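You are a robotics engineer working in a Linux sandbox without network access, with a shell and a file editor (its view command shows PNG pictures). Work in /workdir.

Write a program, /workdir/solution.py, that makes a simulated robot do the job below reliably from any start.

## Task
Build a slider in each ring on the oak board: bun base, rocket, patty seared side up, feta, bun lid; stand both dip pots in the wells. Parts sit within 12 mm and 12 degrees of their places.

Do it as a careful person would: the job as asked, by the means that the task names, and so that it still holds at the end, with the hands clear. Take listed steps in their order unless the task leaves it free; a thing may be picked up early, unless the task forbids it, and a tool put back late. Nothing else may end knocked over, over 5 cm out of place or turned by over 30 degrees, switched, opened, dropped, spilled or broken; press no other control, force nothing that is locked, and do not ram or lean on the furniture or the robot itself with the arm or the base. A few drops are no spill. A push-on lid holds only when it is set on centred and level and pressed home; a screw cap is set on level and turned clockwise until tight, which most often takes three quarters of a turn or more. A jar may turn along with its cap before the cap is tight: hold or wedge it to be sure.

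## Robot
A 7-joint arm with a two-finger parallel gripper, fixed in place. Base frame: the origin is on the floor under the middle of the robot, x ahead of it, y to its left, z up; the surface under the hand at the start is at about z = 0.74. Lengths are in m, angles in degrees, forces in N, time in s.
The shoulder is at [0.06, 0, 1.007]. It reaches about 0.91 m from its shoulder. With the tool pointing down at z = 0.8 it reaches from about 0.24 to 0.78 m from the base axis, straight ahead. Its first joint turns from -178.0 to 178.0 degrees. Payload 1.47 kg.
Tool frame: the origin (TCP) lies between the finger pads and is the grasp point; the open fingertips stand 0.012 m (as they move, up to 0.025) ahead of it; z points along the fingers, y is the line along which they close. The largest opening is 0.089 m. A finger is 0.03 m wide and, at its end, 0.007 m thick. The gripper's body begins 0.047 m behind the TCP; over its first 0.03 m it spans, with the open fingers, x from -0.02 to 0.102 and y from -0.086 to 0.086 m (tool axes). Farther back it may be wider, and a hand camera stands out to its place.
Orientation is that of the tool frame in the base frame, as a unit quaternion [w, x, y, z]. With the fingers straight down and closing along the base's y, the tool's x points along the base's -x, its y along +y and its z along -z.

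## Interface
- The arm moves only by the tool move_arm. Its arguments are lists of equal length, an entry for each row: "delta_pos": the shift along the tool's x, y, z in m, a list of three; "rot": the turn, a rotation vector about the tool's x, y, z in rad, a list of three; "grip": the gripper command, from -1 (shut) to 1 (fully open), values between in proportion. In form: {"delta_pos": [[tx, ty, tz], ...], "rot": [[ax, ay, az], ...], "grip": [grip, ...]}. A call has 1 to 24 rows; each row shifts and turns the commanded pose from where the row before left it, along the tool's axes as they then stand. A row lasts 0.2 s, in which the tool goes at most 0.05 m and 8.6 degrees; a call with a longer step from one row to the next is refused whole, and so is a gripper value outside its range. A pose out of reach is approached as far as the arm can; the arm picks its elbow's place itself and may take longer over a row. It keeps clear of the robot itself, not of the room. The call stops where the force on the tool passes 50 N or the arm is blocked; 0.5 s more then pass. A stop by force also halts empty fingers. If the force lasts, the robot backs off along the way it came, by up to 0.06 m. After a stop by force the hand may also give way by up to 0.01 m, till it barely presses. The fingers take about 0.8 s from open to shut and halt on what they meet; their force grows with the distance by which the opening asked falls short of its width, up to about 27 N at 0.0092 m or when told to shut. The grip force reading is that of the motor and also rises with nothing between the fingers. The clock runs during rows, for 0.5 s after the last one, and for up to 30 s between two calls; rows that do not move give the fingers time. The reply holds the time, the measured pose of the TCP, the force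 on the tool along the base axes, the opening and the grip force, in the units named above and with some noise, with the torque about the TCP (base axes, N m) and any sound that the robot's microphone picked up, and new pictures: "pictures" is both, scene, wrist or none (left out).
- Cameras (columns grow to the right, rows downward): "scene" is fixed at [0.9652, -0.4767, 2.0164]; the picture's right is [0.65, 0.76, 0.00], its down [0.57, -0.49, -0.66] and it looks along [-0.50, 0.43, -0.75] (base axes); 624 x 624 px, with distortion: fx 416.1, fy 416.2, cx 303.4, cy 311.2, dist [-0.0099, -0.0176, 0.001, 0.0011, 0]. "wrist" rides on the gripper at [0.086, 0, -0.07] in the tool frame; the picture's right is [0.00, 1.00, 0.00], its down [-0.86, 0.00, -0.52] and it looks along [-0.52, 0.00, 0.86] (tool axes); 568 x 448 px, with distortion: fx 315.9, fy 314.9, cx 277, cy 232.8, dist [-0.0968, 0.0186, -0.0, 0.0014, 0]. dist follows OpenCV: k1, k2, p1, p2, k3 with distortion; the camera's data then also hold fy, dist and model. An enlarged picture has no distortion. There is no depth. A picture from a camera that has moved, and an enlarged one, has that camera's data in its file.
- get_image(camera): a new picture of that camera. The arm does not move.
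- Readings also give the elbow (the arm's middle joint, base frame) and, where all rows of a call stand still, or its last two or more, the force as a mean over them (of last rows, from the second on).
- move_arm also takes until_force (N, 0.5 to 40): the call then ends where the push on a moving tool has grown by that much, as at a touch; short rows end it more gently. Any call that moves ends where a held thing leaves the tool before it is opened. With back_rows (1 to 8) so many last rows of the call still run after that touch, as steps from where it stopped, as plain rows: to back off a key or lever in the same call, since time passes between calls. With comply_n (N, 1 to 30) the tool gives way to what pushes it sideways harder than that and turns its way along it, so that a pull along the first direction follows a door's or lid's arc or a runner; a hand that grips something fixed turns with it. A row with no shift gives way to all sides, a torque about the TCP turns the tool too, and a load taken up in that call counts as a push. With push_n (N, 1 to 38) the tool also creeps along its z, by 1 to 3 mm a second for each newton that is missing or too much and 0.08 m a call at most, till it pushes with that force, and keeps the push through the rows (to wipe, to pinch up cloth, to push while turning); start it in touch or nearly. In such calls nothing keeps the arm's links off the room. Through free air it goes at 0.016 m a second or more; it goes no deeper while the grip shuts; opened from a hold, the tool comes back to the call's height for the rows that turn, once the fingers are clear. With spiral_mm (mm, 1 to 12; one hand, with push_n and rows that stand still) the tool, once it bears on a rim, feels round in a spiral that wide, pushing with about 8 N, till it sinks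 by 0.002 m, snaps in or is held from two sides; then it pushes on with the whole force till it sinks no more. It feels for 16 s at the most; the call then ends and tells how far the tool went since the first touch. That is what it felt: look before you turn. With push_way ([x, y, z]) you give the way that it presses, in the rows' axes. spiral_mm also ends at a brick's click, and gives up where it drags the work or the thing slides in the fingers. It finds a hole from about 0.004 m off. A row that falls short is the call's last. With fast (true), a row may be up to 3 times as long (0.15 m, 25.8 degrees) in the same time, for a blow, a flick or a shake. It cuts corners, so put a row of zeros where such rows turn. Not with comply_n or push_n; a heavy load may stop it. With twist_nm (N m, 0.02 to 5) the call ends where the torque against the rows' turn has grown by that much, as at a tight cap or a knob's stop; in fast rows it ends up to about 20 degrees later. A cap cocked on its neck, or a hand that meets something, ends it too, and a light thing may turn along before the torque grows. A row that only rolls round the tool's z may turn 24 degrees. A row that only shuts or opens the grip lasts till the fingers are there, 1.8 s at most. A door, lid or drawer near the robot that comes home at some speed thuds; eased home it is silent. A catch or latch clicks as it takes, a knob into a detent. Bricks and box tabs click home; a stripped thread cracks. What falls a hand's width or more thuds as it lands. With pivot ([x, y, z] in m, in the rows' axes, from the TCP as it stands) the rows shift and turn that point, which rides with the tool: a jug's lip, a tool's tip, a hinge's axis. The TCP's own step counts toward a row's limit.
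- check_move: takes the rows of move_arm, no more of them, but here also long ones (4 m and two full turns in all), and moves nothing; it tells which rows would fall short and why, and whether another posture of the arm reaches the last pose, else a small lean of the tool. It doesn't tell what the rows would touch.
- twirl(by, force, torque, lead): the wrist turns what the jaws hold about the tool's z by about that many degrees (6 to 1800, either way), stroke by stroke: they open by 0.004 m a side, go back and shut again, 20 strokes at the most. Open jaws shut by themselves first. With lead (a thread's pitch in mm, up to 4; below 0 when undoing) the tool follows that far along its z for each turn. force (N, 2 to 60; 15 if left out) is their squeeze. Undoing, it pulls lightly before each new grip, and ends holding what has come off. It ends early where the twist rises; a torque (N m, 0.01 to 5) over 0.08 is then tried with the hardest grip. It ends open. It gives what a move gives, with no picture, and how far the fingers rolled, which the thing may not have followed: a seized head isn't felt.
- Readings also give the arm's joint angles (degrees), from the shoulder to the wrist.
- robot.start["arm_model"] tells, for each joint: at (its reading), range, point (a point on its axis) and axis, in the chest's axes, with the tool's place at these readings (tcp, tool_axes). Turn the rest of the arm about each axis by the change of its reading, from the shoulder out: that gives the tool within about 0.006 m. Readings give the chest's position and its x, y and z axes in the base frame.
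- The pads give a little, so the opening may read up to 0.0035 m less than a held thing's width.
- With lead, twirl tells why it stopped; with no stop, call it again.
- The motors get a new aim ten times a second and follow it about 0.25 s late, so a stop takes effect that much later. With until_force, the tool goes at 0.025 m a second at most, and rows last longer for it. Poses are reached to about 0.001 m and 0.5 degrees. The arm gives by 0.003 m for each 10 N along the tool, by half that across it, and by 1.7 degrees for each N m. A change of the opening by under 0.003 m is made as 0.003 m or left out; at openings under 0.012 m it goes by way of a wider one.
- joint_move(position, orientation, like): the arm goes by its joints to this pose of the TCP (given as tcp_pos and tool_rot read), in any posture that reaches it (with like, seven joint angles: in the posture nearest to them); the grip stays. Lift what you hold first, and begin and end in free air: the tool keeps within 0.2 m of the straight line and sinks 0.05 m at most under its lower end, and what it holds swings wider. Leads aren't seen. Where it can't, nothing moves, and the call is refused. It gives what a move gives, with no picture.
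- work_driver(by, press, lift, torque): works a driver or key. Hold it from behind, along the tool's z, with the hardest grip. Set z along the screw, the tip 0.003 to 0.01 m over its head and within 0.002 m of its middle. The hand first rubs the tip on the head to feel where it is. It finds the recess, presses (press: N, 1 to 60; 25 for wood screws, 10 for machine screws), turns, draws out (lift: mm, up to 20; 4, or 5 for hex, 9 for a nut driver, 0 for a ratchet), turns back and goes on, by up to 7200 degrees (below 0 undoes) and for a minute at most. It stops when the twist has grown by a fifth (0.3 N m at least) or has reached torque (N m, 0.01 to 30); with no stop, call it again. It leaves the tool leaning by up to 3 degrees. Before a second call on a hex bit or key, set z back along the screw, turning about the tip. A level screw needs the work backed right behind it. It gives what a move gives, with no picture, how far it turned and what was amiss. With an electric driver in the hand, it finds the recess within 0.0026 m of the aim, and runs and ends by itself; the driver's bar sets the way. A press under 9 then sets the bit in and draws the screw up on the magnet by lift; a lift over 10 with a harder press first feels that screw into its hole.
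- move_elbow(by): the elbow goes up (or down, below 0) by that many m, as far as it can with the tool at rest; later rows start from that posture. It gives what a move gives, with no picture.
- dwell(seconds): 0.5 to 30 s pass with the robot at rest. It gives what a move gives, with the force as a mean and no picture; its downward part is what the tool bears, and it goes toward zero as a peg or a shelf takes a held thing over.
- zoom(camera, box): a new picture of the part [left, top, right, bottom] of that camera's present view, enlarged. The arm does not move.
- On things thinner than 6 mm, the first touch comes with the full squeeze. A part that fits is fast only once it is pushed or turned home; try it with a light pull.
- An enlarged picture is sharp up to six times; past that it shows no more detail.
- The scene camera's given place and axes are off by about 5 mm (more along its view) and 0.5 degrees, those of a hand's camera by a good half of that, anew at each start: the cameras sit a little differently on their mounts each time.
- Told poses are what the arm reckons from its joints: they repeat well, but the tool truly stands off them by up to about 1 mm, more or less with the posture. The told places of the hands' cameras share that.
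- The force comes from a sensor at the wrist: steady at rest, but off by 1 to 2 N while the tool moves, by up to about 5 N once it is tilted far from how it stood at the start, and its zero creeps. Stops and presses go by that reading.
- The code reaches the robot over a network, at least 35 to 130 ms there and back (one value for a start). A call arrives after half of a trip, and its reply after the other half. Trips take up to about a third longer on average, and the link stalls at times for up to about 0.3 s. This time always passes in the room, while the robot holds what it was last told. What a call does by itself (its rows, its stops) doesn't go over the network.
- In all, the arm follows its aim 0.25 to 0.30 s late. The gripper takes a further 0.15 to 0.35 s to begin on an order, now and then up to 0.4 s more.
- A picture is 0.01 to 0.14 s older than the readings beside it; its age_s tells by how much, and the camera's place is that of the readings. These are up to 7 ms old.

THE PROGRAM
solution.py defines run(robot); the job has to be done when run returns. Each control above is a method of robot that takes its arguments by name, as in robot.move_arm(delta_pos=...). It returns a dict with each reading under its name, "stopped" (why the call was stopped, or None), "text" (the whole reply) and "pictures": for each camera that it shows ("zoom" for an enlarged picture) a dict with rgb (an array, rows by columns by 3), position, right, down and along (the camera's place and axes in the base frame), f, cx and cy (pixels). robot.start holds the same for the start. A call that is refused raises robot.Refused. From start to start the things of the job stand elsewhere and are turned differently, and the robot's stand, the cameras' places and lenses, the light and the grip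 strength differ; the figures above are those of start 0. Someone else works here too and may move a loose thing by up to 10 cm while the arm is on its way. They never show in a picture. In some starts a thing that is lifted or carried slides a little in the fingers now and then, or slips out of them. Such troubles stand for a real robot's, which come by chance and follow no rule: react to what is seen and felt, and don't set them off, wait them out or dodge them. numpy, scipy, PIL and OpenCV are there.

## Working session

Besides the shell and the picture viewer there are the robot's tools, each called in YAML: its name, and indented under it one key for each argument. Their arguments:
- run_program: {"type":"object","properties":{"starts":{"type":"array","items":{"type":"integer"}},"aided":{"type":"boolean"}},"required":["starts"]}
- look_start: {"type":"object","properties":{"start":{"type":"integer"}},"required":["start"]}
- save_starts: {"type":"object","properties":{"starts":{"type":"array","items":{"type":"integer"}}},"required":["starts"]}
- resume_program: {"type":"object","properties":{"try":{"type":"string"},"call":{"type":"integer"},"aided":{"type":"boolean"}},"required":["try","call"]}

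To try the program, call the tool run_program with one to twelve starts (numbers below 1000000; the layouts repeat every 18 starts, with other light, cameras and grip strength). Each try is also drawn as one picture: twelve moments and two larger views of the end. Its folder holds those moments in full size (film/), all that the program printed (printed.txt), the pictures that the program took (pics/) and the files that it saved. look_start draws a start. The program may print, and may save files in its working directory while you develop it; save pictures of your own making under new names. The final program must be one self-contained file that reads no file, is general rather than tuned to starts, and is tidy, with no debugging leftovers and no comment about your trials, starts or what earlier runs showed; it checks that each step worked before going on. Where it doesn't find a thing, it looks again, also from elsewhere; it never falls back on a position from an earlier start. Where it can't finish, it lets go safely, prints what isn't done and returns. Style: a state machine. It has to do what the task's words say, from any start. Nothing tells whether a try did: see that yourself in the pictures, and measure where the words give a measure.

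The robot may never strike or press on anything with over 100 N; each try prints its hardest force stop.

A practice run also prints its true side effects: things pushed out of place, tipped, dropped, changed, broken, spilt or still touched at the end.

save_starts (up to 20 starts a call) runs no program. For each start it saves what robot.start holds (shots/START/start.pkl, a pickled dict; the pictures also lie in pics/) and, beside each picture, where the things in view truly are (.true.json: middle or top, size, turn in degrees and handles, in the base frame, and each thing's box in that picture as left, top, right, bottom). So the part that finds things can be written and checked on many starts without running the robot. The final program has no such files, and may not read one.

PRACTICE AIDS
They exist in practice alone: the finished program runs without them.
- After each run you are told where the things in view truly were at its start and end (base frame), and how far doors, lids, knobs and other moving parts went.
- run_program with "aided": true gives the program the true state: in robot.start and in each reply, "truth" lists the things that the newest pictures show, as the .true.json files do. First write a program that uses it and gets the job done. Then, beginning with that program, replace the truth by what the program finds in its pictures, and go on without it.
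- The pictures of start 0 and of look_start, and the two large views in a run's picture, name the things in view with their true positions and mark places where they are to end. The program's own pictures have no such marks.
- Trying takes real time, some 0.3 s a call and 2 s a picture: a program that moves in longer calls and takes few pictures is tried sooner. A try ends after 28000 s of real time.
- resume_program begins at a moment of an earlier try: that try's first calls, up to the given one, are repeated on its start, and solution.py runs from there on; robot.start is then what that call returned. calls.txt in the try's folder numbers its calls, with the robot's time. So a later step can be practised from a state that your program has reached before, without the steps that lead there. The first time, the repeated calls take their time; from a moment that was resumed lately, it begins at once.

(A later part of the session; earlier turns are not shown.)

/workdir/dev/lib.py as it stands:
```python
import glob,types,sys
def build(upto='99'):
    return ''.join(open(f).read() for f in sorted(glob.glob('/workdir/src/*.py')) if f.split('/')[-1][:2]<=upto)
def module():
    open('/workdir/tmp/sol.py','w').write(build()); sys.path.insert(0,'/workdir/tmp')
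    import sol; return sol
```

```bash
cd /workdir; cat src/35_colour* src/40_board* src/50_parts*
```

```text
def shades(rgb):
    """Paleness, redness and brightness on a log scale, where light and exposure only shift them."""
    level = np.log(cv2.GaussianBlur(rgb.astype(np.float32), (0, 0), 0.8) + 6)
    red, blue = level[..., 0] - level[..., 1], level[..., 2] - level[..., 1]
    return np.stack([0.93 * blue - 0.37 * red, 0.93 * red + 0.37 * blue, level[..., 1]], -1)


def wood_shade(views):
    """The table's shade, which fills most of an overview and stands for the light's colour."""
    seen = np.concatenate([shades(view.rgb)[view.clear > 0.5] for view in views])
    return np.median(seen[(np.abs(seen[:, 0] + 0.55) < 0.35) & (seen[:, 1] > -0.1) & (seen[:, 2] > 4)], 0)


def label_colours(view, wood):
    """Give each pixel of the view the likeliest colour of the palette."""
    shade = shades(view.rgb) - wood
    table = np.array(list(PALETTE.values()), np.float32)[:, :, None, None]
    cost = ((shade[..., 0] - table[:, 0]) / table[:, 3]) ** 2 + ((shade[..., 1] - table[:, 1]) / table[:, 4]) ** 2
    light = shade[..., 2] - table[:, 2]
    ground = [light[colour][(cost[colour] < 3) & (view.clear > 0.5)] for colour in GROUND]
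    light -= np.percentile(np.concatenate(ground + [[0.0]]), 55)
    cost += (light / np.where(light < 0, table[:, 5], table[:, 6])) ** 2
    labels = (cost + 2 * np.log(table[:, 3] * table[:, 4])).argmin(0)
    view.labels = np.where(cost.min(0) < 25, labels, OTHER).astype(np.uint8)


# ---------------------------------------------------------------------------------------- board and mats

@dataclass
class Slab:
    """A rectangular board or mat that lies on the table."""
    middle: np.ndarray
    yaw: float
    top: float
    size: tuple = BOARD_SIZE

    def place(self, local):
        return self.middle + np.asarray(local) @ turn2(self.yaw).T

    def covers(self, xy, margin=0.0):
        local = (xy[..., :2] - self.middle) @ turn2(self.yaw)
        return (np.abs(local) <= np.array(self.size) / 2 + margin).all(-1)


def colour_share(views, points, colour, heights):
    """Of the views that show bare ground at these places, the share that shows this colour; else NaN."""
    hits, looks = np.zeros((2,) + points.shape[:2], np.float32)
    for view in views:
        pixels = [view.project(at_height(points, z)) for z in heights]
        hits += np.min([sample(view.mask([colour]) * view.clear, p) for p in pixels], 0)
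        looks += np.min([sample(view.mask(GROUND) * view.clear, p) for p in pixels], 0)
    return np.where(looks > 0.5, hits / np.maximum(looks, 0.5), np.nan)


def largest_blob(mask):
    """Indices of the cells of the largest connected patch."""
    count, labels, stats, _ = cv2.connectedComponentsWithStats(mask.astype(np.uint8))
    return np.argwhere(labels == 1 + stats[1:, cv2.CC_STAT_AREA].argmax()) if count > 1 else np.zeros((0, 2), int)


def find_mat(views, colour, level):
    """The mat of this colour, or None."""
    grid, top = Grid(MAP_BOX, 0.002), level + MAT_THICK
    cells = largest_blob(opened(colour_share(views, grid.points(), colour, (level, top)) > 0.5, 3))
    if len(cells) * grid.cell ** 2 < 0.01:
        return None
    middle, size, yaw = cv2.minAreaRect(cells.astype(np.float32))
    return Slab(grid.place(middle), yaw, top, tuple((np.array(size) + 1) * grid.cell))


def find_board(views, top):
    """The best oak rectangle of the board's size, turned so that the rings lie right, or None."""
    grid, best = Grid(MAP_BOX, 0.004), (0.0, None)
    votes = np.nan_to_num(colour_share(views, grid.points(), OAK, (top,)) - 0.5).astype(np.float32)
    offsets = (np.stack(np.indices((101, 101)), -1) - 50) * grid.cell
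    for yaw in range(0, 180, 2):
        slab = Slab(np.zeros(2), yaw, top)
        kernel = 2.0 * slab.covers(offsets) - slab.covers(offsets, 0.02)
        _, score, _, index = cv2.minMaxLoc(cv2.filter2D(votes, -1, kernel / np.abs(kernel).sum()))
        if score > best[0]:
            best = (score, Slab(grid.place(index[::-1]), yaw, top))
    if best[0] < 0.2:
        return None
    return max((best[1], replace(best[1], yaw=best[1].yaw - 180)), key=lambda board: sum(
        len(ring_line(view, centre, top, 0.010)[1]) for view in views for centre in board.place(RINGS)))


def radial_profiles(view, centre, z, radii):
    """Brightness along the spokes of a level circle, and which spokes are in view."""
    pixels = view.project(at_height(centre + SPOKES[:, None] * radii[None, :, None], z))
    return cv2.GaussianBlur(sample(view.grey, pixels), (7, 1), 1.5), sample(view.clear, pixels).min(1) > 0.99


def ring_line(view, centre, z, reach):
    """The spokes on which a ring's dark line shows within reach of its place, and how far out of place."""
    step, side = 0.00025, 10
    offsets = np.arange(-reach - side * step, reach + (side + 0.5) * step, step)
    profile, seen = radial_profiles(view, centre, z, RING_RADIUS + offsets)
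    inner, middle, outer = profile[:, :-2 * side], profile[:, side:-side], profile[:, 2 * side:]
    best = (inner + outer - 2 * middle).argmax(1)
    depth = (np.minimum(inner, outer) - middle)[np.arange(len(best)), best]
    good = seen & (depth > 0.04) & (best > 0) & (best < middle.shape[1] - 1)
    return SPOKES[good], offsets[best[good] + side]


def well_rim(view, centre, z, reach):
    """The spokes on which a well's rim shows within reach of its place, and how far out of place."""
    offsets = np.arange(-reach, reach + 1e-6, 0.00025)
    profile, seen = radial_profiles(view, centre, z, WELL_RADIUS + offsets)
    rise = np.gradient(profile, axis=1)
    best = rise.argmax(1)
    good = seen & (rise.max(1) > 0.01) & (best > 0) & (best < len(offsets) - 1)
    return SPOKES[good], offsets[best[good]]


def fit_shift(spokes, offsets, rough):
    """The shift of a circle that best explains its edge's offsets, and the misfit that is left."""
    terms, x = at_height(spokes, 1.0), np.zeros(3)
    for width in (8, 4, 2, 1, 1, 1):
        weights = 1 / (1 + ((offsets - terms @ x) / (width * rough)) ** 2) ** 2
        x = np.linalg.solve(terms.T * weights @ terms + np.diag([0.1, 0.1, 2.0]), terms.T * weights @ offsets)
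    return x[:2], offsets - spokes @ x[:2]


def board_in_place(view, board):
    """Whether a close view shows the rings and the wells where they are expected."""
    traces = [trace(view, centre, board.top, 0.004)
              for trace, places in ((ring_line, RINGS), (well_rim, WELLS)) for centre in board.place(places)]
    _, misfit = fit_shift(*(np.concatenate(column) for column in zip(*traces)), 0.0005)
    return (np.abs(misfit) < 0.001).sum() >= max(12, len(misfit) / 2)


def calibrate(views, board, mount, mount_doubt, top_doubt):
    """Fit the camera's mount and the board's pose to the rings. Returns both, or None for a poor fit."""
    x = np.concatenate([mount, board.middle, [board.yaw, board.top]])
    expected = x.copy()
    spread = np.array([mount_doubt] * 3 + [2 * mount_doubt] * 3 + [1e3] * 3 + [top_doubt])

    def errors(x, lines):
        centres = Slab(x[6:8], x[8], x[9]).place(RINGS)
        for view in views:
            view.aim(x[:6])
        misfit = [np.linalg.norm(view.on_plane(sights, x[9]) - centres[ring], axis=1) - RING_RADIUS
                  for view, ring, sights in lines]
        return np.concatenate(misfit + [0.001 * (x - expected) / spread])

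    for reach in (0.012, 0.004, 0.002):
        lines = []
        for view in views:
            for ring, centre in enumerate(board.place(RINGS)):
                spokes, offsets = ring_line(view, centre, board.top, reach)
                if len(offsets) >= 8:
                    points = at_height(centre + spokes * (RING_RADIUS + offsets)[:, None], board.top)
                    lines.append((view, ring, view.sights(view.project(points))))
        if sum(len(line[2]) for line in lines) < 100:
            return None
        x = least_squares(errors, x, loss="soft_l1", f_scale=reach / 4, x_scale=[1] * 8 + [500, 1], args=(lines,)).x
        misfit = np.median(np.abs(errors(x, lines)))
        board = Slab(x[6:8], x[8], x[9])
    return (x[:6], board) if misfit < 0.001 else None


# ---------------------------------------------------------------------------------------- the parts

@dataclass(eq=False)
class Part:
    kind: Kind
    foot: np.ndarray        # the middle of its underside
    axes: np.ndarray = field(default_factory=lambda: np.eye(3))
    tumbled: bool = False   # it has fallen and does not lie plainly on its underside

    def point(self, local):
        return self.foot + np.asarray(local) @ self.axes.T

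    def centre(self):
        return self.point(self.kind.height / 2 * UP)

    def tilt(self):
        return tilt_of(self.axes[:, 2])

    def turned_over(self):
        return Part(self.kind, self.point(self.kind.height * UP), self.axes * [-1, 1, -1], True)

    def in_frame(self, pose):
        return replace(self, foot=(self.foot - pose[0]) @ pose[1], axes=pose[1].T @ self.axes)

    def carried_by(self, pose):
        return replace(self, foot=pose[0] + pose[1] @ self.foot, axes=pose[1] @ self.axes)

    def body(self, margin=0.0):
        """Points round its lower and its upper edge."""
        ring = circle(16) * (self.kind.radius + margin)
        return self.point(np.vstack([at_height(ring, 0.0), at_height(ring, self.kind.height)]))

    def lowest(self):
        """The height of its lowest point, allowing for its rounded edges."""
        return self.body()[:, 2].min() + 0.15 * self.kind.height * abs(np.sin(np.radians(2 * self.tilt())))

    def tops(self, xy, margin):
        """The height of its upper face over these places, and zero beside it."""
        middle, normal = self.point(self.kind.height * UP), self.axes[:, 2]
        over = np.linalg.norm(xy - self.centre()[:2], axis=-1) < self.kind.radius + margin
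        top = self.body()[:, 2].max() if self.tumbled else middle[2] - (xy - middle[:2]) @ normal[:2] / normal[2]
        return np.where(over, top, 0.0)


def face_share(views, part, colours, height):
    """The share of these colours on the part's cross-section at this height, in the views from its top's side."""
    points = part.point(at_height(circle(16)[:, None] * [[0.005], [0.010], [0.015]], height))
    hits = looks = 0.0
    for view in views:
        pixels = view.project(points)
        weight = sample(view.clear, pixels) * max(0.0, unit(view.place - part.foot) @ part.axes[:, 2]) ** 2
        hits, looks = hits + (sample(view.mask(colours), pixels) * weight).sum(), looks + weight.sum()
    return hits / max(looks, 3.0)


def shows_underside(views, part):
    """Whether the face that is taken for its top is its underside."""
    return face_share(views, part, part.kind.underside, part.kind.height) > 0.33


def edge_pixels(view, part, circles, offsets, sunk=False):
    """Pixels along the spokes, across the edge that the view has of these circles (heights and radii).

    That is the outermost one on each spoke, or the innermost for what is seen through an opening."""
    eye = (view.place - part.foot) @ part.axes
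    heights, radii = np.array(circles).T
    extent = (radii - (SPOKES @ eye[:2])[:, None]) / (eye[2] - heights)
    edge = (-extent if sunk else extent).argmax(1)
    spokes = SPOKES[:, None] * (radii[edge, None] + offsets)[..., None]
    return view.project(part.point(at_height(spokes, heights[edge, None])))


def best_edges(score, clear, offsets):
    """The spokes with a best place in plain view, that place on each, and the number of spokes in view."""
    best, middle = score.argmax(1), len(offsets) // 2
    around = np.clip(best[:, None] + np.arange(-3, 5), 0, len(offsets) - 1)
    good = (best > 1) & (best < len(offsets) - 3) & (np.take_along_axis(clear, around, 1).min(1) > 0.99)
    seen = good | (clear[:, middle - 4:middle + 5].min(1) > 0.99)
    return SPOKES[good], (offsets[best[good]] + offsets[best[good] + 1]) / 2, int(seen.sum())


def with_shade(colours):
    """The hand's shade greys what is white and browns the crumb."""
    return colours + (GREY,) * (WHITE in colours) + (TOAST,) * (CRUMB in colours)


def colour_edge(view, part, reach, colours=None):
    """Where the part's colour ends, as offsets from its expected edge."""
    offsets = np.linspace(-reach, reach, 49)
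    pixels = edge_pixels(view, part, part.kind.outline, offsets)
    clear, inside = sample(view.clear, pixels), sample(view.mask(colours or part.kind.colours), pixels)
    return best_edges(np.cumsum((2 * inside - 1) * clear, 1), clear, offsets)


def close_edge(view, part, reach):
    """The same for a close view. There a dip ends in a dark line, inside the glint on its pot's rim."""
    if part.kind is not POT:
        return colour_edge(view, part, reach, with_shade(part.kind.colours))
    offsets = np.arange(-reach, reach, 0.0003)
    pixels = edge_pixels(view, part, POT.outline + (POT_MOUTH,), offsets, sunk=True)
    clear, inside = sample(view.clear, pixels), sample(view.mask(with_shade(POT.colours)), pixels)
    rise = np.diff(cv2.GaussianBlur(sample(view.grey, pixels), (7, 1), 1.5), axis=1)
    after_glint = cv2.dilate(rise.clip(0), np.ones((1, 12), np.uint8), anchor=(11, 0))
    dip_before = cv2.erode(inside, np.ones((1, 16), np.uint8), anchor=(15, 0))
    fall = (-rise - after_glint) * np.roll(dip_before, 6, 1)[:, :-1] * clear[:, 1:]
    return best_edges(fall * (fall > 0.012), clear, offsets)


def fit_part(views, part, trace, reach):
    """The part, shifted in its own plane to fit the views, and how well it fits, from 0 to 1."""
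    pixel = np.mean([view.place[2] - part.foot[2] for view in views]) / views[0].matrix[0, 0]
    rough = np.hypot(part.kind.rough, pixel)
    for narrowed in (reach, 0.008):
        spokes, offsets, seen = zip(*(trace(view, part, narrowed) for view in views))
        shift, misfit = fit_shift(np.vstack(spokes), np.concatenate(offsets), rough)
        part = replace(part, foot=part.point([*shift, 0.0]))
    return part, float(np.exp(-0.5 * (misfit / rough) ** 2).sum() / max(sum(seen), len(SPOKES) / 2))


def fit_close(view, part, reach):
    """The same for one close view, with the hand's shade allowed for or not, whichever fits better."""
    traces = (close_edge,) if part.kind is POT else (close_edge, colour_edge)
    return max((fit_part([view], part, trace, reach) for trace in traces), key=lambda result: result[1])


def silhouette_fits(views, kind, centres, normals):
    """For each of these poses, how well the kind's colours just fill its silhouette, up to 1."""
    radius, corner = kind.outline[0][1], 0.4 * kind.height
    sizes = np.array([0.35, 0.65, 0.86, 1.15, 1.35])
    spots, signs = circle(16) * sizes[:, None, None], np.repeat(np.where(sizes < 1, 1, -1), 16)
    hits, looks = np.zeros((2, len(centres), len(signs)))
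    for view in views:
        sight = unit(centres - view.place)
        facing = np.abs((sight * normals).sum(1, keepdims=True))
        long = unit(np.cross(sight, normals) + 1e-9)
        short = corner + (radius - corner) * facing + (kind.height / 2 - corner) * np.sqrt(1.001 - facing ** 2)
        half_axes = np.stack([radius * long, short * np.cross(sight, long)], 1)
        pixels = view.project(centres[:, None] + spots.reshape(-1, 2) @ half_axes)
        hits += sample(view.mask(kind.colours + kind.underside) * view.clear, pixels)
        looks += sample(view.clear, pixels)
    inside, outside = (hits[:, side].sum(1) / np.maximum(looks[:, side].sum(1), 12) for side in (signs > 0, signs < 0))
    return inside - outside


def fit_silhouette(views, part, shift, swing):
    """The part, moved by about shift and its axis by about swing to fill its silhouette best, and that fit."""
    random, best = np.random.default_rng(0), np.concatenate([part.centre(), part.axes[:, 2]])[None]
    spread = np.append(np.broadcast_to(shift, 3), [swing] * 3)
    for scale in 0.8 ** np.arange(12):
        poses = np.vstack([best, best[random.integers(len(best), size=400)] + scale * spread * random.normal(size=(400, 6))])
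        poses[:, 3:] = unit(poses[:, 3:])
        fits = silhouette_fits(views, part.kind, poses[:, :3], poses[:, 3:])
        best = poses[np.argsort(-fits)[:20]]
    centre, normal = best[0, :3], best[0, 3:]
    return Part(part.kind, centre - part.kind.height / 2 * normal, frame_on(normal), True), float(fits.max())


def colour_spots(views, colours, radius, z, floor):
    """Places in the arm's range where a view shows a patch of these colours with some bare ground round it."""
    grid, spots = Grid(MAP_BOX, 0.004), []
    reach = np.hypot(*(np.indices((25, 25)) - 12)) * grid.cell / radius
    inner, outer = (ring / ring.sum() for ring in (reach < 0.9, (reach > 1.25) & (reach < 1.7)))
    for view in views:
        pixels = view.project(at_height(grid.points(), z))
        colour, ground = (sample(view.mask(which) * view.clear, pixels) for which in (colours, GROUND))
        score = cv2.filter2D(colour, -1, inner - 1.5 * outer) * (cv2.filter2D(ground, -1, outer) > 0.35)
        for xy in map(grid.place, peaks(score, floor, 7)):
            if apart(xy, SHOULDER) < MAX_RANGE and all(apart(xy, other) > 0.015 for other in spots):
                spots.append(xy)
    return spots
```

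```bash
cd /workdir; cat src/55_table* src/60_plan*
```

```text
# ---------------------------------------------------------------------------------------- the table

@dataclass(eq=False)
class Seat:
    """A ring or a well, what belongs there from the bottom up, and what is there."""
    name: str
    local: np.ndarray
    wanted: tuple
    depth: float = 0.0
    parts: list = field(default_factory=list)

    def missing(self):
        return self.wanted[len(self.parts):]

    def pose(self, board, layer):
        z = board.top - self.depth + sum(kind.height for kind in self.wanted[:layer])
        return Part(self.wanted[layer], at_height(board.place(self.local), z))


class Table:
    """What stands where: the board, the mats, the parts and whatever else an overview shows."""

    def __init__(self, views, board, seats, mishaps=()):
        self.board, self.seats = board, seats
        self.level = board.top - BOARD_THICK
        self.mats = {colour: mat for colour in (BLUE, YELLOW) if (mat := find_mat(views, colour, self.level))}
        self.loose = self.find_parts(views)
        for kind in LAYERS:
            self.add_tumbled(views, kind, [place for other, place in mishaps if other is kind])
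        self.grid = Grid(MAP_BOX, 0.004)
        self.surface, self.foreign = self.map_rest(views)

    def placed(self):
        return [part for seat in self.seats for part in seat.parts]

    def wanted(self, kind):
        return sum(kind in seat.missing() for seat in self.seats)

    def unexplained(self, views, parts):
        """The views without the colours of these parts and of the tops of the stacks."""
        return [view.apart_from([seat.parts[-1] for seat in self.seats if seat.parts] + parts) for view in views]

    def map_rest(self, views):
        """Rasters of the table's extent and of the tops of the foreign things on it."""
        points = self.grid.points()
        pixels = [view.project(at_height(points, self.level)) for view in views]
        ground, cloth = (np.max([sample(view.mask(colours) * view.clear, p) for view, p in zip(views, pixels)], 0) > 0.5
                         for colours in (GROUND, (CLOTH,)))
        hull = cv2.convexHull(largest_blob(opened(ground, 3))[:, ::-1].astype(np.int32))
        surface = cv2.fillConvexPoly(np.zeros(self.grid.shape, np.uint8), hull, 1)
        known = ground | (self.heights(points, self.loose + self.placed(), 0.015) > self.heights(points, [], 0.015))
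        other = cv2.erode(surface, disc(2)) * ~known
        tall, low = (cv2.dilate(opened(mask, 3), disc(3)) for mask in (other * ~cloth, other))
        return surface > 0, self.level + np.maximum(FOREIGN_HEIGHT * tall, CLOTH_HEIGHT * low)

    def heights(self, xy, parts, margin=0.0):
        """The height of the table, the slabs and these parts, all widened by margin, at these places."""
        xy = xy[..., :2]
        z = np.full(xy.shape[:-1], self.level)
        for slab in (*self.mats.values(), self.board):
            z = np.where(slab.covers(xy, margin), np.maximum(z, slab.top), z)
        for well in self.board.place(WELLS):
            z = z - WELL_DEPTH * (np.linalg.norm(xy - well, axis=-1) < WELL_RADIUS - margin)
        for part in parts:
            z = np.maximum(z, part.tops(xy, margin))
        return z

    def rest(self, kind, xy, margin=0.0):
        """The pose in which a part comes to rest with its middle over this place."""
        offsets = np.vstack([circle(24) * r for r in np.linspace(0.001, kind.foot_radius, 16)])
        z = self.heights(xy + offsets, self.placed(), margin)
        slope, level = np.zeros(2), z.max()
        if z.min() < level:
            *slope, level = linprog([0, 0, 1], -at_height(offsets, 1.0), -z, bounds=(None, None)).x
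        return Part(kind, at_height(xy, level), frame_on(unit(np.append(np.negative(slope), 1.0))))

    def may_stand_askew(self, pot):
        return self.board.covers(pot.foot) or self.rest(POT, pot.foot[:2], 0.008).tilt() > 2

    def locate(self, views, kind, xy):
        """The loose part of this kind that the views show near this place, and how well it fits.

        Near an edge it may lie flat or tilted: of the poses that would be at rest, the best fit counts."""
        part, fit = fit_part(views, Part(kind, at_height(xy, self.heights(xy, self.placed()))), colour_edge, 0.016)
        if fit < 0.1:
            return part, fit
        guesses, options = [], []
        for margin in (0.0, -0.1 * kind.height, 0.15 * kind.height, 0.3 * kind.height):
            guess = self.rest(kind, part.foot[:2], margin)
            if all(abs(guess.tilt() - other.tilt()) > 3 for other in guesses):
                guesses.append(guess)
                fitted, fit = fit_part(views, guess, colour_edge, 0.016)
                steady = self.rest(kind, fitted.foot[:2])
                options.append((fit * (1.0 if abs(steady.tilt() - fitted.tilt()) < 6 else 0.85), fit, fitted))
        _, fit, part = max(options, key=lambda option: option[0])
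        return part, fit

    def spots(self, views, kind, colours, floor):
        """Where a part of this kind may be: at patches of these colours, and on the stacks."""
        z = self.level + MAT_THICK + kind.outline[-1][0]
        stacks = [seat.parts[-1].foot[:2] for seat in self.seats if seat.parts and not seat.depth]
        return colour_spots(views, colours, kind.radius, z, floor) + stacks

    def find_parts(self, views, known=()):
        """The wanted parts that the views show lying on their undersides, besides the known ones."""
        views, parts = self.unexplained(views, list(known)), []
        found = [self.locate(views, kind, xy) for kind in LAYERS + (POT,) if self.wanted(kind)
                 for xy in self.spots(views, kind, kind.colours[:1], 0.45)]
        for part, fit in sorted(found, key=lambda entry: -entry[1]):
            if fit > GOOD_FIT and fit_part(views, part, colour_edge, 0.008)[1] > GOOD_FIT:
                parts.append(part)
                views = [view.apart_from([part]) for view in views]
        return parts

    def add_tumbled(self, views, kind, mishaps):
        """Look in all poses for parts of this kind that are lacking or in doubt, best near these places."""
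        doubted = [part for part in self.loose if part.kind is kind and self.in_doubt(views, part, mishaps)]
        self.loose = [part for part in self.loose if part not in doubted]
        lacking = self.wanted(kind) - sum(part.kind is kind for part in self.loose)
        if lacking <= 0:
            return
        rest, found = self.unexplained(views, self.loose), []
        for xy in self.spots(rest, kind, kind.colours + kind.underside, 0.25):
            guess = Part(kind, at_height(xy, self.heights(xy, self.placed()) + 0.005))
            part, fit = fit_silhouette([view for view in rest if view.sees(guess.foot)], guess, 0.012, 1.0)
            found.append((fit - min([apart(part.foot, place) for place in mishaps] + [0.25]), fit, part))
        found = [self.settle(rest, part, fit) for score, fit, part in sorted(found, key=lambda entry: -entry[0])
                 if score > GOOD_FIT and apart(part.foot, SHOULDER) < MAX_RANGE]
        for part in found + [part for part in doubted if not shows_underside(views, part)]:
            if lacking and all(apart(part.foot, other.foot) > kind.radius for other in self.loose if other.kind is kind):
                self.loose.append(part)
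                lacking -= 1

    @staticmethod
    def in_doubt(views, part, mishaps):
        """The more has gone wrong near a part, the better it has to fit."""
        count = sum(apart(part.foot, place) < NEARBY for place in mishaps)
        return shows_underside(views, part) or fit_part(views, part, colour_edge, 0.008)[1] < GOOD_FIT + 0.14 * count

    def settle(self, views, part, fit):
        """Correct a fitted silhouette: it lies plainly at rest if that fits as well, and one face is its top."""
        guess = self.rest(part.kind, part.centre()[:2])
        plain, plain_fit = fit_silhouette(views, guess, 0.003, 0.0)
        if plain_fit > fit - 0.1 and -0.007 < plain.foot[2] - guess.foot[2] < 0.013 and guess.tilt() < 30:
            part = replace(guess, foot=at_height(plain.foot, guess.foot[2]))
        elif part.tilt() > 90:
            part = part.turned_over()
        return part.turned_over() if shows_underside(views, part) else part

    def confirm(self, view, part, least_fit):
        """Whether a close view shows the part about where the map has it; if so the map takes that place."""
        if part.tumbled:
            seen, fit = fit_silhouette([view], part, (0.003, 0.003, 0.0), 0.0)
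        else:
            seen, fit = fit_close(view, part, 0.016)
        found = fit > least_fit and apart(seen.foot, part.foot) < 0.008
        if found:
            part.foot = seen.foot
        return found

    def as_mapped(self, view, target):
        """Whether a close view shows the parts and the mats round this part as the map has them."""
        in_view = view.behind([part.body() for part in self.placed()])
        near = [part for part in self.loose if part is not target and apart(part.foot, target.foot) < NEARBY]
        if not all([self.confirm(view, part, 0.25) for part in near if in_view.sees(part.body(0.004)) > 0.9]):
            return False
        points = self.grid.points()
        for colour, mat in self.mats.items():
            share = colour_share([view], points, colour, (mat.top,))
            wrong = (share < 0.5) & mat.covers(points, -0.006) | (share > 0.5) & ~mat.covers(points, 0.012)
            if opened(wrong, 2).sum() * self.grid.cell ** 2 > 0.0008:
                return False
        return not any(apart(part.foot, target.foot) < NEARBY for part in self.find_parts([view], self.loose))

    def free_spots(self, part, room):
        """Level places with about this much room round them to set the part down, the handiest first."""
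        points = self.grid.points()
        others = [other for other in self.loose if other is not part]
        z = np.maximum(self.heights(points, others), self.foreign).astype(np.float32)
        usable = self.surface & ~self.board.covers(points, 0.02) & (z < self.level + 1.5 * MAT_THICK)
        level = cv2.dilate(z, disc(room / 0.007)) == cv2.erode(z, disc(room / 0.007))
        around = cv2.distanceTransform(usable.astype(np.uint8), cv2.DIST_L2, 3) * self.grid.cell
        reach = np.linalg.norm(points - SHOULDER[:2], axis=-1)
        cost = (np.linalg.norm(points - part.foot[:2], axis=-1) + 3 * np.maximum(np.abs(reach - 0.5) - 0.12, 0)
                + 5 * np.maximum(room - around, 0) + 10 * ~(level & usable))
        return [self.rest(part.kind, self.grid.place(index)) for index in peaks(-cost.astype(np.float32), -5, 15)[:6]]


# ---------------------------------------------------------------------------------------- planning
# A pose of the tool is a pair: the TCP's position and the tool's axes.

def raised(pose, by):
    return pose[0] + by * UP, pose[1]


def posture(pose):
    """The joint angles that reach a pose with the elbow up, and the span from shoulder to wrist."""
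    position, rotation = pose
    along = rotation[:, 2]
    flange = position - WRIST_BACK * along - SHOULDER
    forearm = unit(at_height(flange, 0.0))
    for _ in range(4):
        side = unit(forearm - along * (forearm @ along))
        wrist = flange - WRIST_SIDE * side
        span, out, swing = np.linalg.norm(wrist), np.hypot(*wrist[:2]), np.arctan2(wrist[1], wrist[0])
        corner = np.arccos(np.clip((UPPER_ARM ** 2 + span ** 2 - FOREARM ** 2) / (2 * UPPER_ARM * span), -1, 1))
        upper = np.arctan2(out, wrist[2]) - corner
        pitch = np.arctan2(out - UPPER_ARM * np.sin(upper), UPPER_ARM * np.cos(upper) - wrist[2]) - FOREARM_KINK
        forearm = np.array([np.sin(pitch) * np.cos(swing), np.sin(pitch) * np.sin(swing), -np.cos(pitch)])
    across, hinge = np.array([-np.sin(swing), np.cos(swing), 0.0]), np.cross(forearm, along)
    shoulder = upper - UPPER_ARM_KINK
    return np.degrees([swing, shoulder, 0.0, np.pi - pitch - shoulder,
                       np.arctan2(np.cross(across, hinge) @ forearm, across @ hinge), np.arccos(forearm @ along),
                       np.arctan2(-side @ rotation[:, 1], side @ rotation[:, 0])]), span


def strain(pose):
    """A cost that grows as the arm nears its full stretch, its joints' limits or a straight wrist."""
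    (swing, _, _, elbow, roll, bend, spin), span = posture(pose)
    if span > 0.645 or elbow > 180 or bend < 12 or max(abs(roll), abs(spin)) > 160 or abs(swing) > 120:
        return np.inf
    near = np.maximum([(span - 0.615) / 0.015, (32 - bend) / 8, (elbow - 165) / 8], 0)
    return float(near @ near + (spin / 90) ** 2 + (roll / 70) ** 2)


def look_pose(point, distance, yaw, lean):
    """A pose that centres the point in the picture, as near to this yaw and lean as is easy."""
    options = []
    for other_yaw in yaw + np.array([0, -20, 20, -40, 40]):
        for other_lean in range(0, 42, 5):
            rotation = tool_rotation(other_yaw, other_lean)
            pose = point - rotation @ (CAMERA_AT + distance * CAMERA_ALONG), rotation
            options.append((strain(pose) + abs(other_yaw - yaw) / 10 + abs(other_lean - lean) / 5, pose))
    return min(options, key=lambda option: option[0])[1]


@lru_cache
def hand_points(*openings):
    """Points on the hand in the tool frame, with the fingers at each of these openings."""
    fingers = [box_points(low, high, 0.008) for opening in openings for low, high in finger_boxes(opening)]
    return np.vstack(fingers + [box_points(low, high, max(0.02, -0.15 * high[2])) for low, high in HAND_BOXES])


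def make_hold(kind, lean):
    """A part in the tool frame, gripped with the fingers leaning against it by this angle."""
    axes = tool_rotation(0, lean).T
    behind = np.clip(0.25 * kind.height / np.tan(np.radians(max(lean, 1))), 0.005, PAD_HALF * np.cos(np.radians(lean)))
    lowest_corner = np.array([-PAD_HALF, 0.0, tip_ahead(kind.ask)])
    return Part(kind, lowest_corner - axes @ [-behind, 0.0, kind.tip_gap], axes)


def squared_up(hold):
    """A part in the tool frame, once the closing fingers have centred it and turned it square to themselves."""
    normal, across = unit(hold.axes[:, 2] * [1, 0, 1]), np.array([0.0, -1.0, 0.0])
    return replace(hold, foot=hold.centre() * [1, 0, 1] - hold.kind.height / 2 * normal,
                   axes=np.stack([np.cross(across, normal), across, normal], 1))


def holding_poses(hold, part):
    """The poses of the tool, all round, at which a held part is where this one is."""
    for yaw in azimuth(part.foot) + YAWS:
        rotation = part.axes @ turn("z", yaw) @ hold.axes.T
        yield part.foot - rotation @ hold.foot, rotation


def roomy_poses(table, poses, kind, others, opening, most_lift):
    """Costs and poses of those that the arm reaches and that leave the hand room, lifted a little if need be."""
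    points = hand_points(kind.ask, (kind.ask + opening) / 2, opening)
    for pose in poses:
        cost = max(strain(pose), strain(raised(pose, HOVER)))
        if np.isfinite(cost):
            at = pose[0] + points @ pose[1].T
            near = [other for other in others if apart(other.foot, pose[0]) < 0.3]
            lift, graze = (max(0.0, (table.heights(at, near, margin) + 0.001 - at[:, 2]).max())
                           for margin in (0.003, 0.010))
            foreign = (table.grid.read(table.foreign, at) > at[:, 2]).mean()
            if lift <= most_lift:
                cost += 1500 * lift + 200 * min(graze, 0.012) + 60 * foreign + 4 * (foreign > 0)
                yield cost, raised(pose, lift)


def cheapest(options):
    return min(options, key=lambda option: option[0], default=None)


def plan_release(table, hold, goal, others, near):
    """The cost and the pose of the best way to set a held part down at its goal, or None."""
    poses = tipping_poses(hold, goal) if hold.tumbled else holding_poses(hold, goal)
    return cheapest((cost + angle_between(pose[1], near) / 180, pose) for cost, pose in
                    roomy_poses(table, poses, hold.kind, others, hold.kind.loose_opening(), 0.002))


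def plan_grip(table, part, goal, near=None):
    """The cost, pose and opening of the best grip that also allows to set the part down, or None."""
    kind, options = part.kind, []
    others = [other for other in table.loose + table.placed() if other is not part]
    slope = max((table.rest(kind, part.foot[:2], margin).axes[:, 2] for margin in (-0.005, 0.0, 0.005)), key=tilt_of)
    for lean in (0, 10, 20, 27, 34, 41, 48):
        if options and lean / 8 > cheapest(options)[0]:
            break
        hold = make_hold(kind, lean)
        release = plan_release(table, hold, goal, others, tool_rotation(azimuth(goal.foot), lean))
        for room, penalty in ((0.012, 0.0), (0.006, 1.5)) if release else ():
            opening = 2 * (kind.radius + room)
            for cost, pose in roomy_poses(table, holding_poses(hold, part), kind, others, opening, 0.35 * kind.height):
                cost += penalty + lean / 8 + release[0] / 2 + 15 * abs(pose[1][:2, 1] @ slope[:2])
                options.append((cost + (angle_between(pose[1], near) / 15 if near is not None else 0), pose, opening))
    return cheapest(options)


def tipping_lean(hold):
    """The hand's lean for letting go of a tumbled part, and the part's tilt then.

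    It is set as upright as can be if it falls upright from there; if not, flat on its back to be turned next."""
    tilts = {lean: tilt_of(tool_rotation(0, lean) @ hold.axes[:, 2]) for lean in range(LEANS[0], LEANS[1] + 1)}
    lean = (min if min(tilts.values()) <= TIPS_UPRIGHT else max)(tilts, key=tilts.get)
    return lean, tilts[lean]


def tipping_poses(hold, goal):
    """The poses of the tool, all round, at which a held part that had tumbled touches down at this goal."""
    lean, _ = tipping_lean(hold)
    for yaw in azimuth(goal.foot) + YAWS:
        held = hold.carried_by((np.zeros(3), rotation := tool_rotation(yaw, lean)))
        yield goal.foot - at_height(held.centre(), held.lowest()), rotation


def righting_grips(table, part, others, opening, lean):
    """Costs and poses of grips across a part's tilt: the best from either side at this lean."""
    rotations = [tool_rotation(yaw, lean) for yaw in azimuth(part.foot) + YAWS]
    poses = [(part.centre() - (tip_ahead(part.kind.ask) - 0.010) * rotation[:, 2], rotation)
             for rotation in rotations if abs(rotation[:, 1] @ part.axes[:, 2]) < 0.22]
    sides = {}
    for cost, pose in roomy_poses(table, poses, part.kind, others, opening, 0.014):
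        side = np.cross(pose[1][:, 1], UP) @ part.axes[:, 2] > 0
        sides.setdefault(side, []).append((cost + 10 * abs(pose[1][:, 1] @ part.axes[:, 2]), pose))
    return [cheapest(options) for options in sides.values()]


def plan_righting(table, part, goal):
    """As plan_grip for a tumbled part, which a swing of the hand rights. The goal must have room for a second swing."""
    opening, options = 2 * (part.kind.radius + 0.012), []
    others = [other for other in table.loose + table.placed() if other is not part]
    for lean in range(LEANS[1], -31, -10) if righting_grips(table, goal, others, opening, LEANS[1]) else ():
        for cost, pose in righting_grips(table, part, others, opening, lean):
            hold = part.in_frame(pose)
            if release := plan_release(table, hold, goal, others, pose[1]):
                tilt = tipping_lean(hold)[1]
                options.append((cost + release[0] + (tilt / 10 if tilt <= TIPS_UPRIGHT else 30), pose, opening))
    return cheapest(options)


def sweep(start, end, early=0.0, late=0.0):
    """Poses on a line that is pulled aside early and late; the wrist turns the way round that it can go."""
    s = np.linspace(0, 1, 41)[:, None]
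    positions = (1 - s) * start[0] + s * end[0] + 3 * s * (1 - s) * ((1 - s) * early + s * late)
    ends = []
    for position, rotation in (start, end):
        yaw = heading((frame_on(-rotation[:, 2]).T @ rotation)[:, 0])
        ends.append([wrap(yaw - azimuth(position)), *Rotation.from_matrix(tool_rotation(yaw).T @ rotation).as_rotvec()])
    return [(position, tool_rotation(azimuth(position) + yaw) @ Rotation.from_rotvec(tip).as_matrix())
            for position, (yaw, *tip) in zip(positions, (1 - s) * ends[0] + s * ends[1])]


def plan_route(table, start, end, others, opening, hold=None):
    """Poses from start to end that clear everything. A held part flies low, and round things if it can."""
    points, options = hand_points(opening)[::2], []
    gaps = np.full(len(points), 0.010 if hold else 0.020)
    way = end[0] - start[0]
    aside, arrivals = np.cross(way, UP) / 2, at_height(circle(8), 0.0) * min(np.linalg.norm(way), 0.25)
    pulls = [(side * aside, side * aside) for side in (0, -1, 1)]
    if hold:
        points = np.vstack([points, hold.body(), hold.foot])
        gaps = np.pad(gaps, (0, len(points) - len(gaps)), constant_values=hold.kind.flight())
        pulls += [(side * aside, way / 3 + arrival) for side in (0, -1.5, 1.5) for arrival in arrivals]
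    for early, late in pulls:
        poses = sweep(start, end, early, late)
        positions, rotations = (np.array(column) for column in zip(*poses))
        at = positions[:, None] + points @ rotations.transpose(0, 2, 1)
        tops = np.maximum(table.heights(at, others, 0.010), table.grid.read(table.foreign, at))
        z = positions[:, 2] + (tops + gaps - at[..., 2]).max(1)
        z = z if hold else np.maximum(z, positions[:, 2])
        z[[0, -1]] = np.maximum(z[[0, -1]], positions[[0, -1], 2])
        steps = np.linalg.norm(np.diff(positions[:, :2], axis=0, prepend=positions[:1, :2]), axis=1)
        along = np.cumsum(steps + 0.0005)
        z = (z - (1.5 if hold else 0.8) * np.maximum(np.abs(along[:, None] - along) - 0.012, 0)).max(1)
        poses, climb = list(zip(at_height(positions, z), rotations)), z - positions[:, 2]
        risks = fall_risks(table, hold.kind, at[:, -1] + climb[:, None] * UP, others) if hold else 5 * climb
        options.append((steps @ (1 + risks) + 0.03 * min(max(map(strain, poses[3:-1:3])), 300), poses + [end]))
    return cheapest(options)[1]


def fall_risks(table, kind, feet, others):
    """How bad a slip would be at each of these places: from a height, onto an edge or a part, or off the table."""
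    low, high = (table.heights(feet, [], margin) for margin in (-0.5 * kind.radius, kind.radius))
    onto_part = table.heights(feet, others, kind.radius + 0.005) > table.heights(feet, [], kind.radius + 0.005)
    return (100 * np.maximum(feet[:, 2] - low - 0.025, 0) + 150 * (high - low) + 4 * onto_part
            + 20 * ~table.grid.read(table.surface, feet))
```

```bash
cd /workdir; cat dev/tail.py dev/build.py dev/ev.py dev/calls.py dev/exp.py; ls runs; cat runs/019*/*/out.txt runs/019*/out.txt 2>/dev/null; cat runs/018*/out.txt
```

```text
# ---- DEV ONLY
import pickle, time, traceback
np.set_printoptions(precision=1, suppress=True, linewidth=200)
_N={'bun base':BASE,'bun lid':LID,'rocket tuft':ROCKET,'goat patty':PATTY,'feta slice':FETA,'dip pot':POT}
INJECT={}; LATE=1
class Spy:
    def __init__(s,r): s.r=r; s.start=r.start; s.Refused=r.Refused; s.truth=[]; s.t=0; s.n=0; s.log=[]; s.last=r.start; s.arm_slip=False; s.rng=np.random.default_rng(int(np.asarray(r.start['pictures']['wrist']['rgb']).sum())%100000)
    def __getattr__(s,name):
        def call(**k):
            slip=name=='move_arm' and s.arm_slip and len(k['grip'])>8 and 'until_force' not in k
            if slip:
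                n=len(k['grip']); c=int(s.rng.integers(4,n+1)) if s.rng.random()<LATE else int(s.rng.integers(max(4,n-5),n+1)); g=k['grip'][0]; s.arm_slip=False
                k=dict(delta_pos=k['delta_pos'][:c],rot=k['rot'][:c],grip=[g]*(c-4)+[g+.014/.0445]*4); L('  INJECT row',c,'of',n)
            r=getattr(s.r,name)(**k)
            if slip: r=dict(s.r.move_arm(delta_pos=[[0,0,0]],rot=[[0,0,0]],grip=[g])); r['stopped']='injected slip'; s.n+=1; s.log.append((s.n,name,k,{}))
            s.n+=1; s.t=r.get('time_s',s.t)
            if 'tcp_pos' in r: s.last=r
            if name=='get_image': s.truth=r.get('truth') or []
            s.log.append((s.n,name,k,{a:b for a,b in r.items() if a not in('pictures','truth')}))
            if r.get('stopped') and not ('until_force' in k and 'as was asked' in r['stopped']): L('  STOP',s.n,name,r['stopped'][:150],r.get('ft_force'))
            return r
        return call
_lines=[]
def L(*a): _lines.append(' '.join(str(x) for x in a))
class DevJob(Job):
    def true(s,part):
        c=part.point(part.kind.height/2*UP)
        ts=[t for t in s.arm.robot.truth if _N.get(t['name']) is part.kind and np.linalg.norm(t['centre']-c)<.04]
        if not ts: return 'n/a'
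        t=min(ts,key=lambda t:np.linalg.norm(t['centre']-c))
        return '%s tilt %.0f/%d'%((t['centre']-c)@s.arm.pose[1]*[1,-1,-1]*1e3 if part.kind and False else (t['centre']-c)@turn('z',heading(s.arm.pose[1][:,0]))*1e3,part.tilt(),t['tilt'])
    def look(s):
        s.view=v=super().look(); r=s.arm.robot
        s.shots.append(dict(tag=s.tag,n=r.n,pic=dict(rgb=v.rgb,position=v.told_place,right=v.told_axes[:,0],down=v.told_axes[:,1],along=v.told_axes[:,2],f=v.matrix[0,0],fy=v.matrix[1,1],cx=v.matrix[0,2],cy=v.matrix[1,2],dist=v.dist),p=v.tool[0],R=v.tool[1],width=v.opening,truth=r.truth,mount=s.mount,wood=s.wood,
            board=s.board and (s.board.middle,s.board.yaw,s.board.top),hold=s.hold and (s.hold.kind.name,s.hold.foot.copy(),s.hold.axes),goal=s.goal and (s.goal.kind.name,s.goal.foot.copy()),seats=[[p.foot.copy() for p in x.parts] for x in s.seats],seat=s.seat and s.seats.index(s.seat),loose=s.table and [(p.kind.name,p.foot.copy(),p.axes) for p in s.table.loose]))
        return v
    def step(s,state):
        r=s.arm.robot; s.tag=state.name+' '+(s.part.kind.name if s.part and state not in(State.SURVEY,State.REVIEW) else ''); n0=r.n
        h0=s.hold and s.held(); f0=s.hold and s.hold.foot.copy()
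        r.arm_slip=state is State.CARRY and bool(s.seat) and r.rng.random()<INJECT.get(s.part.kind.name,0)
        nxt=super().step(state); o=''; r.arm_slip=False
        if state is State.SURVEY and s.table:
            o='%s mount %s %s top %.1f seats %s'%(dict(Counter(p.kind.name for p in s.table.loose)),s.mount[:3]*1e3,np.degrees(s.mount[3:])*10,s.board.top*1e3,[len(x.parts) for x in s.seats])
            o+=''.join(' TUMBLED %s %s tilt %.0f'%(p.kind.name,p.centre()*1e3,p.tilt()) for p in s.table.loose if p.tumbled)
            odd={(t['name'],tuple(t['centre']),t['tilt']) for q in s.shots if q['n']>n0 for t in q['truth'] if t['name'] in _N and t['tilt']>24}; o+=' TRULY %s'%odd if odd else ''
            for t in r.truth:
                if t['name'].startswith('oak'): o+=' board err %s %.1f'%((s.board.middle-t['centre'][:2])*1e3,wrap(s.board.yaw-t['yaw']))
        if state is State.CHOOSE and nxt is State.APPROACH: o='%s at %s -> %s'%(s.part.kind.name,s.part.foot*1e3,s.seat and s.seat.name)
        if state is State.APPROACH and nxt is State.GRIP: o='err %s cost %.1f lean %.0f op %.0f J %s'%(s.true(s.part),s.grip[0],tilt_of(-s.part.axes.T@s.grip[1][1][:,2]),s.grip[2]*1e3,np.round(s.arm.joints))
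        if state is State.GRIP: o='ask %.1f w %.1f gf %s calls %d'%(s.arm.ask*1e3,s.arm.opening*1e3,s.arm.squeeze,r.n-n0)+(' hold %s'%(s.hold.foot*1e3) if s.hold else '')
        if state is State.CARRY: o='gf %s J %s'%(s.arm.squeeze,np.round(s.arm.joints))
        if state is State.AIM: q=fit_close(s.view,h0,.016); o='true %s seen %.1f fit %.2f'%(s.true(h0),(q[0].foot-h0.foot)@h0.axes[:,0]*1e3,q[1])+(' BOARD DOUBT' if s.stale else '')
        if state is State.SET_DOWN:
            q=[x[3] for x in r.log if x[0]>n0 and 'until_force' in x[2]][-1]; o='at %s F %s %s'%((q['tcp_pos']-s.release[0])*1e3,q['ft_force'],'touch' if q['stopped'] else '')
        if state is State.CHECK and s.seat:
            o='true %s'%s.true(s.goal)+(' seen %s'%((s.seat.parts[-1].foot-s.goal.foot)[:2]@turn2(heading(s.arm.pose[1][:,0]))*1e3) if s.seat.parts and s.seat.parts[-1].kind is s.goal.kind else ' NOT SEATED')
        L('%d %.0fs %s>%s'%(r.n,r.t,state.name,nxt.name),o)
        if nxt in (State.RECOVER,State.SURVEY) or state is State.AIM and nxt is State.CARRY: s.events.append('%d:%s>%s(%s)'%(r.n,state.name,nxt.name,s.part and s.part.kind.name))
        return nxt
def run(robot):
    j=DevJob(Spy(robot)); j.shots=[]; j.events=[]; j.tag=''
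    try: j.run()
    except Exception: print(traceback.format_exc()[-900:])
    open('log.txt','w').write('\n'.join(_lines)+'\n'); pickle.dump(j.shots,open('shots.pkl','wb')); pickle.dump(j.arm.robot.log,open('calls.pkl','wb'))
    print('t %.0f calls %d'%(j.arm.robot.t,j.arm.robot.n),j.events)
import sys; sys.path.insert(0,'/workdir/dev')
from lib import build
s=build()
if 'dev' in sys.argv: s+=open('/workdir/dev/tail.py').read()
compile(s,'solution.py','exec'); open('/workdir/solution.py','w').write(s); print(len(s.splitlines()),'lines')
import sys,glob,re
# context round the events of runs
ctx=int(sys.argv[2]) if len(sys.argv)>2 else 2
for d in sorted(glob.glob('/workdir/runs/'+sys.argv[1]+'*')):
    L=open(d+'/log.txt').read().splitlines(); print('==',d.split('/')[-1]); keep=set()
    for i,l in enumerate(L):
        if re.search('RECOVER|>SURVEY|SURVEY>|DOUBT|STOP|NOT SEATED',l): keep|=set(range(max(0,i-ctx),min(len(L),i+2))) if not 'SURVEY>' in l else {i}
    for i in sorted(keep): print(re.sub(r' mount .*? top',' top',L[i])[:170])
import pickle,sys,numpy as np
C=pickle.load(open('/workdir/runs/%s/calls.pkl'%sys.argv[1],'rb'))
for rng in sys.argv[2:]:
    a,b=map(int,rng.split('-'))
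    for n,name,k,r in C[a-1:b]:
        if 'tcp_pos' in r: print(n,name[:5],len(k.get('grip',[])),'ask %.1f'%((k['grip'][0]+1)*44.5) if 'grip' in k else '',k.get('until_force',''),r['time_s'],(np.array(r['tcp_pos'])*1e3).round(1).tolist(),r['ft_force'],'w',r['width'],r['gripper_force'],(r['stopped'] or '')[:45],[l for l in r['text'].splitlines() if 'sound' in l or 'hear' in l] or '')
import sys; sys.path.insert(0,'/workdir/dev')
from lib import build
open('/workdir/solution.py','w').write(build()+'\n'+open(sys.argv[1]).read())
002_start9
003_start0
004_start0
005_start6
006_start16
006_start17
006_start3
007_start19
007_start20
007_start22
007_start23
007_start25
007_start26
007_start27
007_start29
007_start30
007_start31
007_start32
007_start33
008_start36
009_start36
009_start37
009_start38
009_start39
010_start37
010_start40
010_start41
010_start42
010_start43
011_start43
012_start36
013_start36
014_start36
015_start36
016_start36
017_start37
017_start40
017_start43
018_start40
018_start42
019_start40
A70 46.3/3.8/1.4s 45.6/1.9/1.4s 45.2/1.8/1.3s 45.6/1.6/1.2s 45.6/1.7/1.4s 45.6/1.1/1.4s 44.8/0.1/1.4s 44.8/0.0/1.2s 44.8/0.0/1.2s 44.8/0.2/1.2s 44.8/0.0/1.4s 44.8/0.1/1.5s
D70 46.1/6.0/2.5s!>45.6/3.1! 45.2/1.9/2.4s 46.1/2.1/2.2s! 46.1/1.6/2.1s!>45.2/0.8 44.8/1.6/2.2s 44.4/1.9/2.6s 44.8/0.1/2.2s 44.8/0.1/2.4s 44.8/0.2/2.4s 44.8/0.1/2.2s 44.8/0.1/2.4s 44.8/0.1/2.4s
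D78 54.7/0.0/2.3s! 45.6/1.8/2.3s! 45.2/1.9/2.4s 44.0/2.3/2.6s 45.2/0.9/2.4s 43.5/2.4/2.2s 44.8/0.1/2.2s 44.8/0.0/2.4s 44.8/0.0/2.4s 44.8/0.1/2.4s 44.8/0.0/2.4s 44.8/0.1/2.7s
D74 46.1/1.8/2.1s! 46.1/1.4/2.2s! 46.1/2.0/2.2s! 45.6/0.7/2.4s 44.0/1.2/2.2s 45.2/1.2/2.4s 44.8/0.1/2.4s 44.8/0.1/2.2s 44.8/0.0/2.4s 44.8/0.0/2.4s 44.8/0.2/2.4s 44.8/0.1/2.4s
D63 45.6/1.8/2.2s 45.6/1.8/2.2s 45.2/1.5/2.3s 44.4/1.2/2.4s 43.5/1.9/2.5s 43.5/2.4/2.2s 44.8/0.0/2.5s 44.8/0.0/2.4s 44.8/0.0/2.4s 44.8/0.1/2.2s 44.8/0.1/2.2s 44.8/0.0/2.2s
D58 46.1/1.4/2.2s! 45.6/1.4/1.9s! 45.6/1.8/2.2s! 50.8/1.9/2.1s!>44.8/2.0 45.2/1.3/2.2s 45.2/1.2/2.4s 44.8/0.1/2.2s 44.8/0.1/2.2s 44.8/0.1/2.2s 44.8/0.0/2.2s 44.8/0.1/2.2s 44.8/0.1/2.2s
D54 45.6/1.1/2.2s 45.2/1.8/2.2s 46.1/2.8/1.9s! 45.2/0.9/2.2s 44.8/1.6/2.4s 44.4/1.3/2.4s 44.8/0.1/2.1s 44.8/0.1/2.2s 44.8/0.1/2.3s 44.8/0.1/2.0s 44.8/0.1/2.2s 44.8/0.0/2.2s
W70 45.2/1.0/1.8s 43.5/2.7/1.8s 44.4/1.5/1.8s 44.4/1.4/1.8s 45.2/1.5/1.8s 44.4/1.5/1.8s 44.8/0.0/1.8s 44.8/0.0/1.8s 44.8/0.1/1.8s 44.8/0.0/1.8s 44.8/0.1/1.8s 44.8/0.1/1.8s
air 64.0/0.0/1.6s 63.6/0.1/1.3s 64.0/0.1/1.4s 64.0/0.2/1.2s 64.0/0.0/1.5s 64.0/0.1/1.4s 64.0/0.2/1.2s 64.0/0.2/1.4s 64.0/0.2/1.4s 64.0/0.0/1.2s 64.0/0.1/1.2s 64.0/0.2/1.5s
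airD 64.0/0.0/2.0s 63.6/0.1/2.0s 64.0/0.0/1.8s 64.0/0.0/2.0s 64.0/0.0/1.8s 64.0/0.0/2.4s 64.0/0.0/2.0s 64.0/0.0/2.0s 64.0/0.0/2.0s 64.0/0.1/2.2s 64.0/0.0/2.4s 64.0/0.1/2.0scat: 'runs/018*/out.txt': No such file or directory
```

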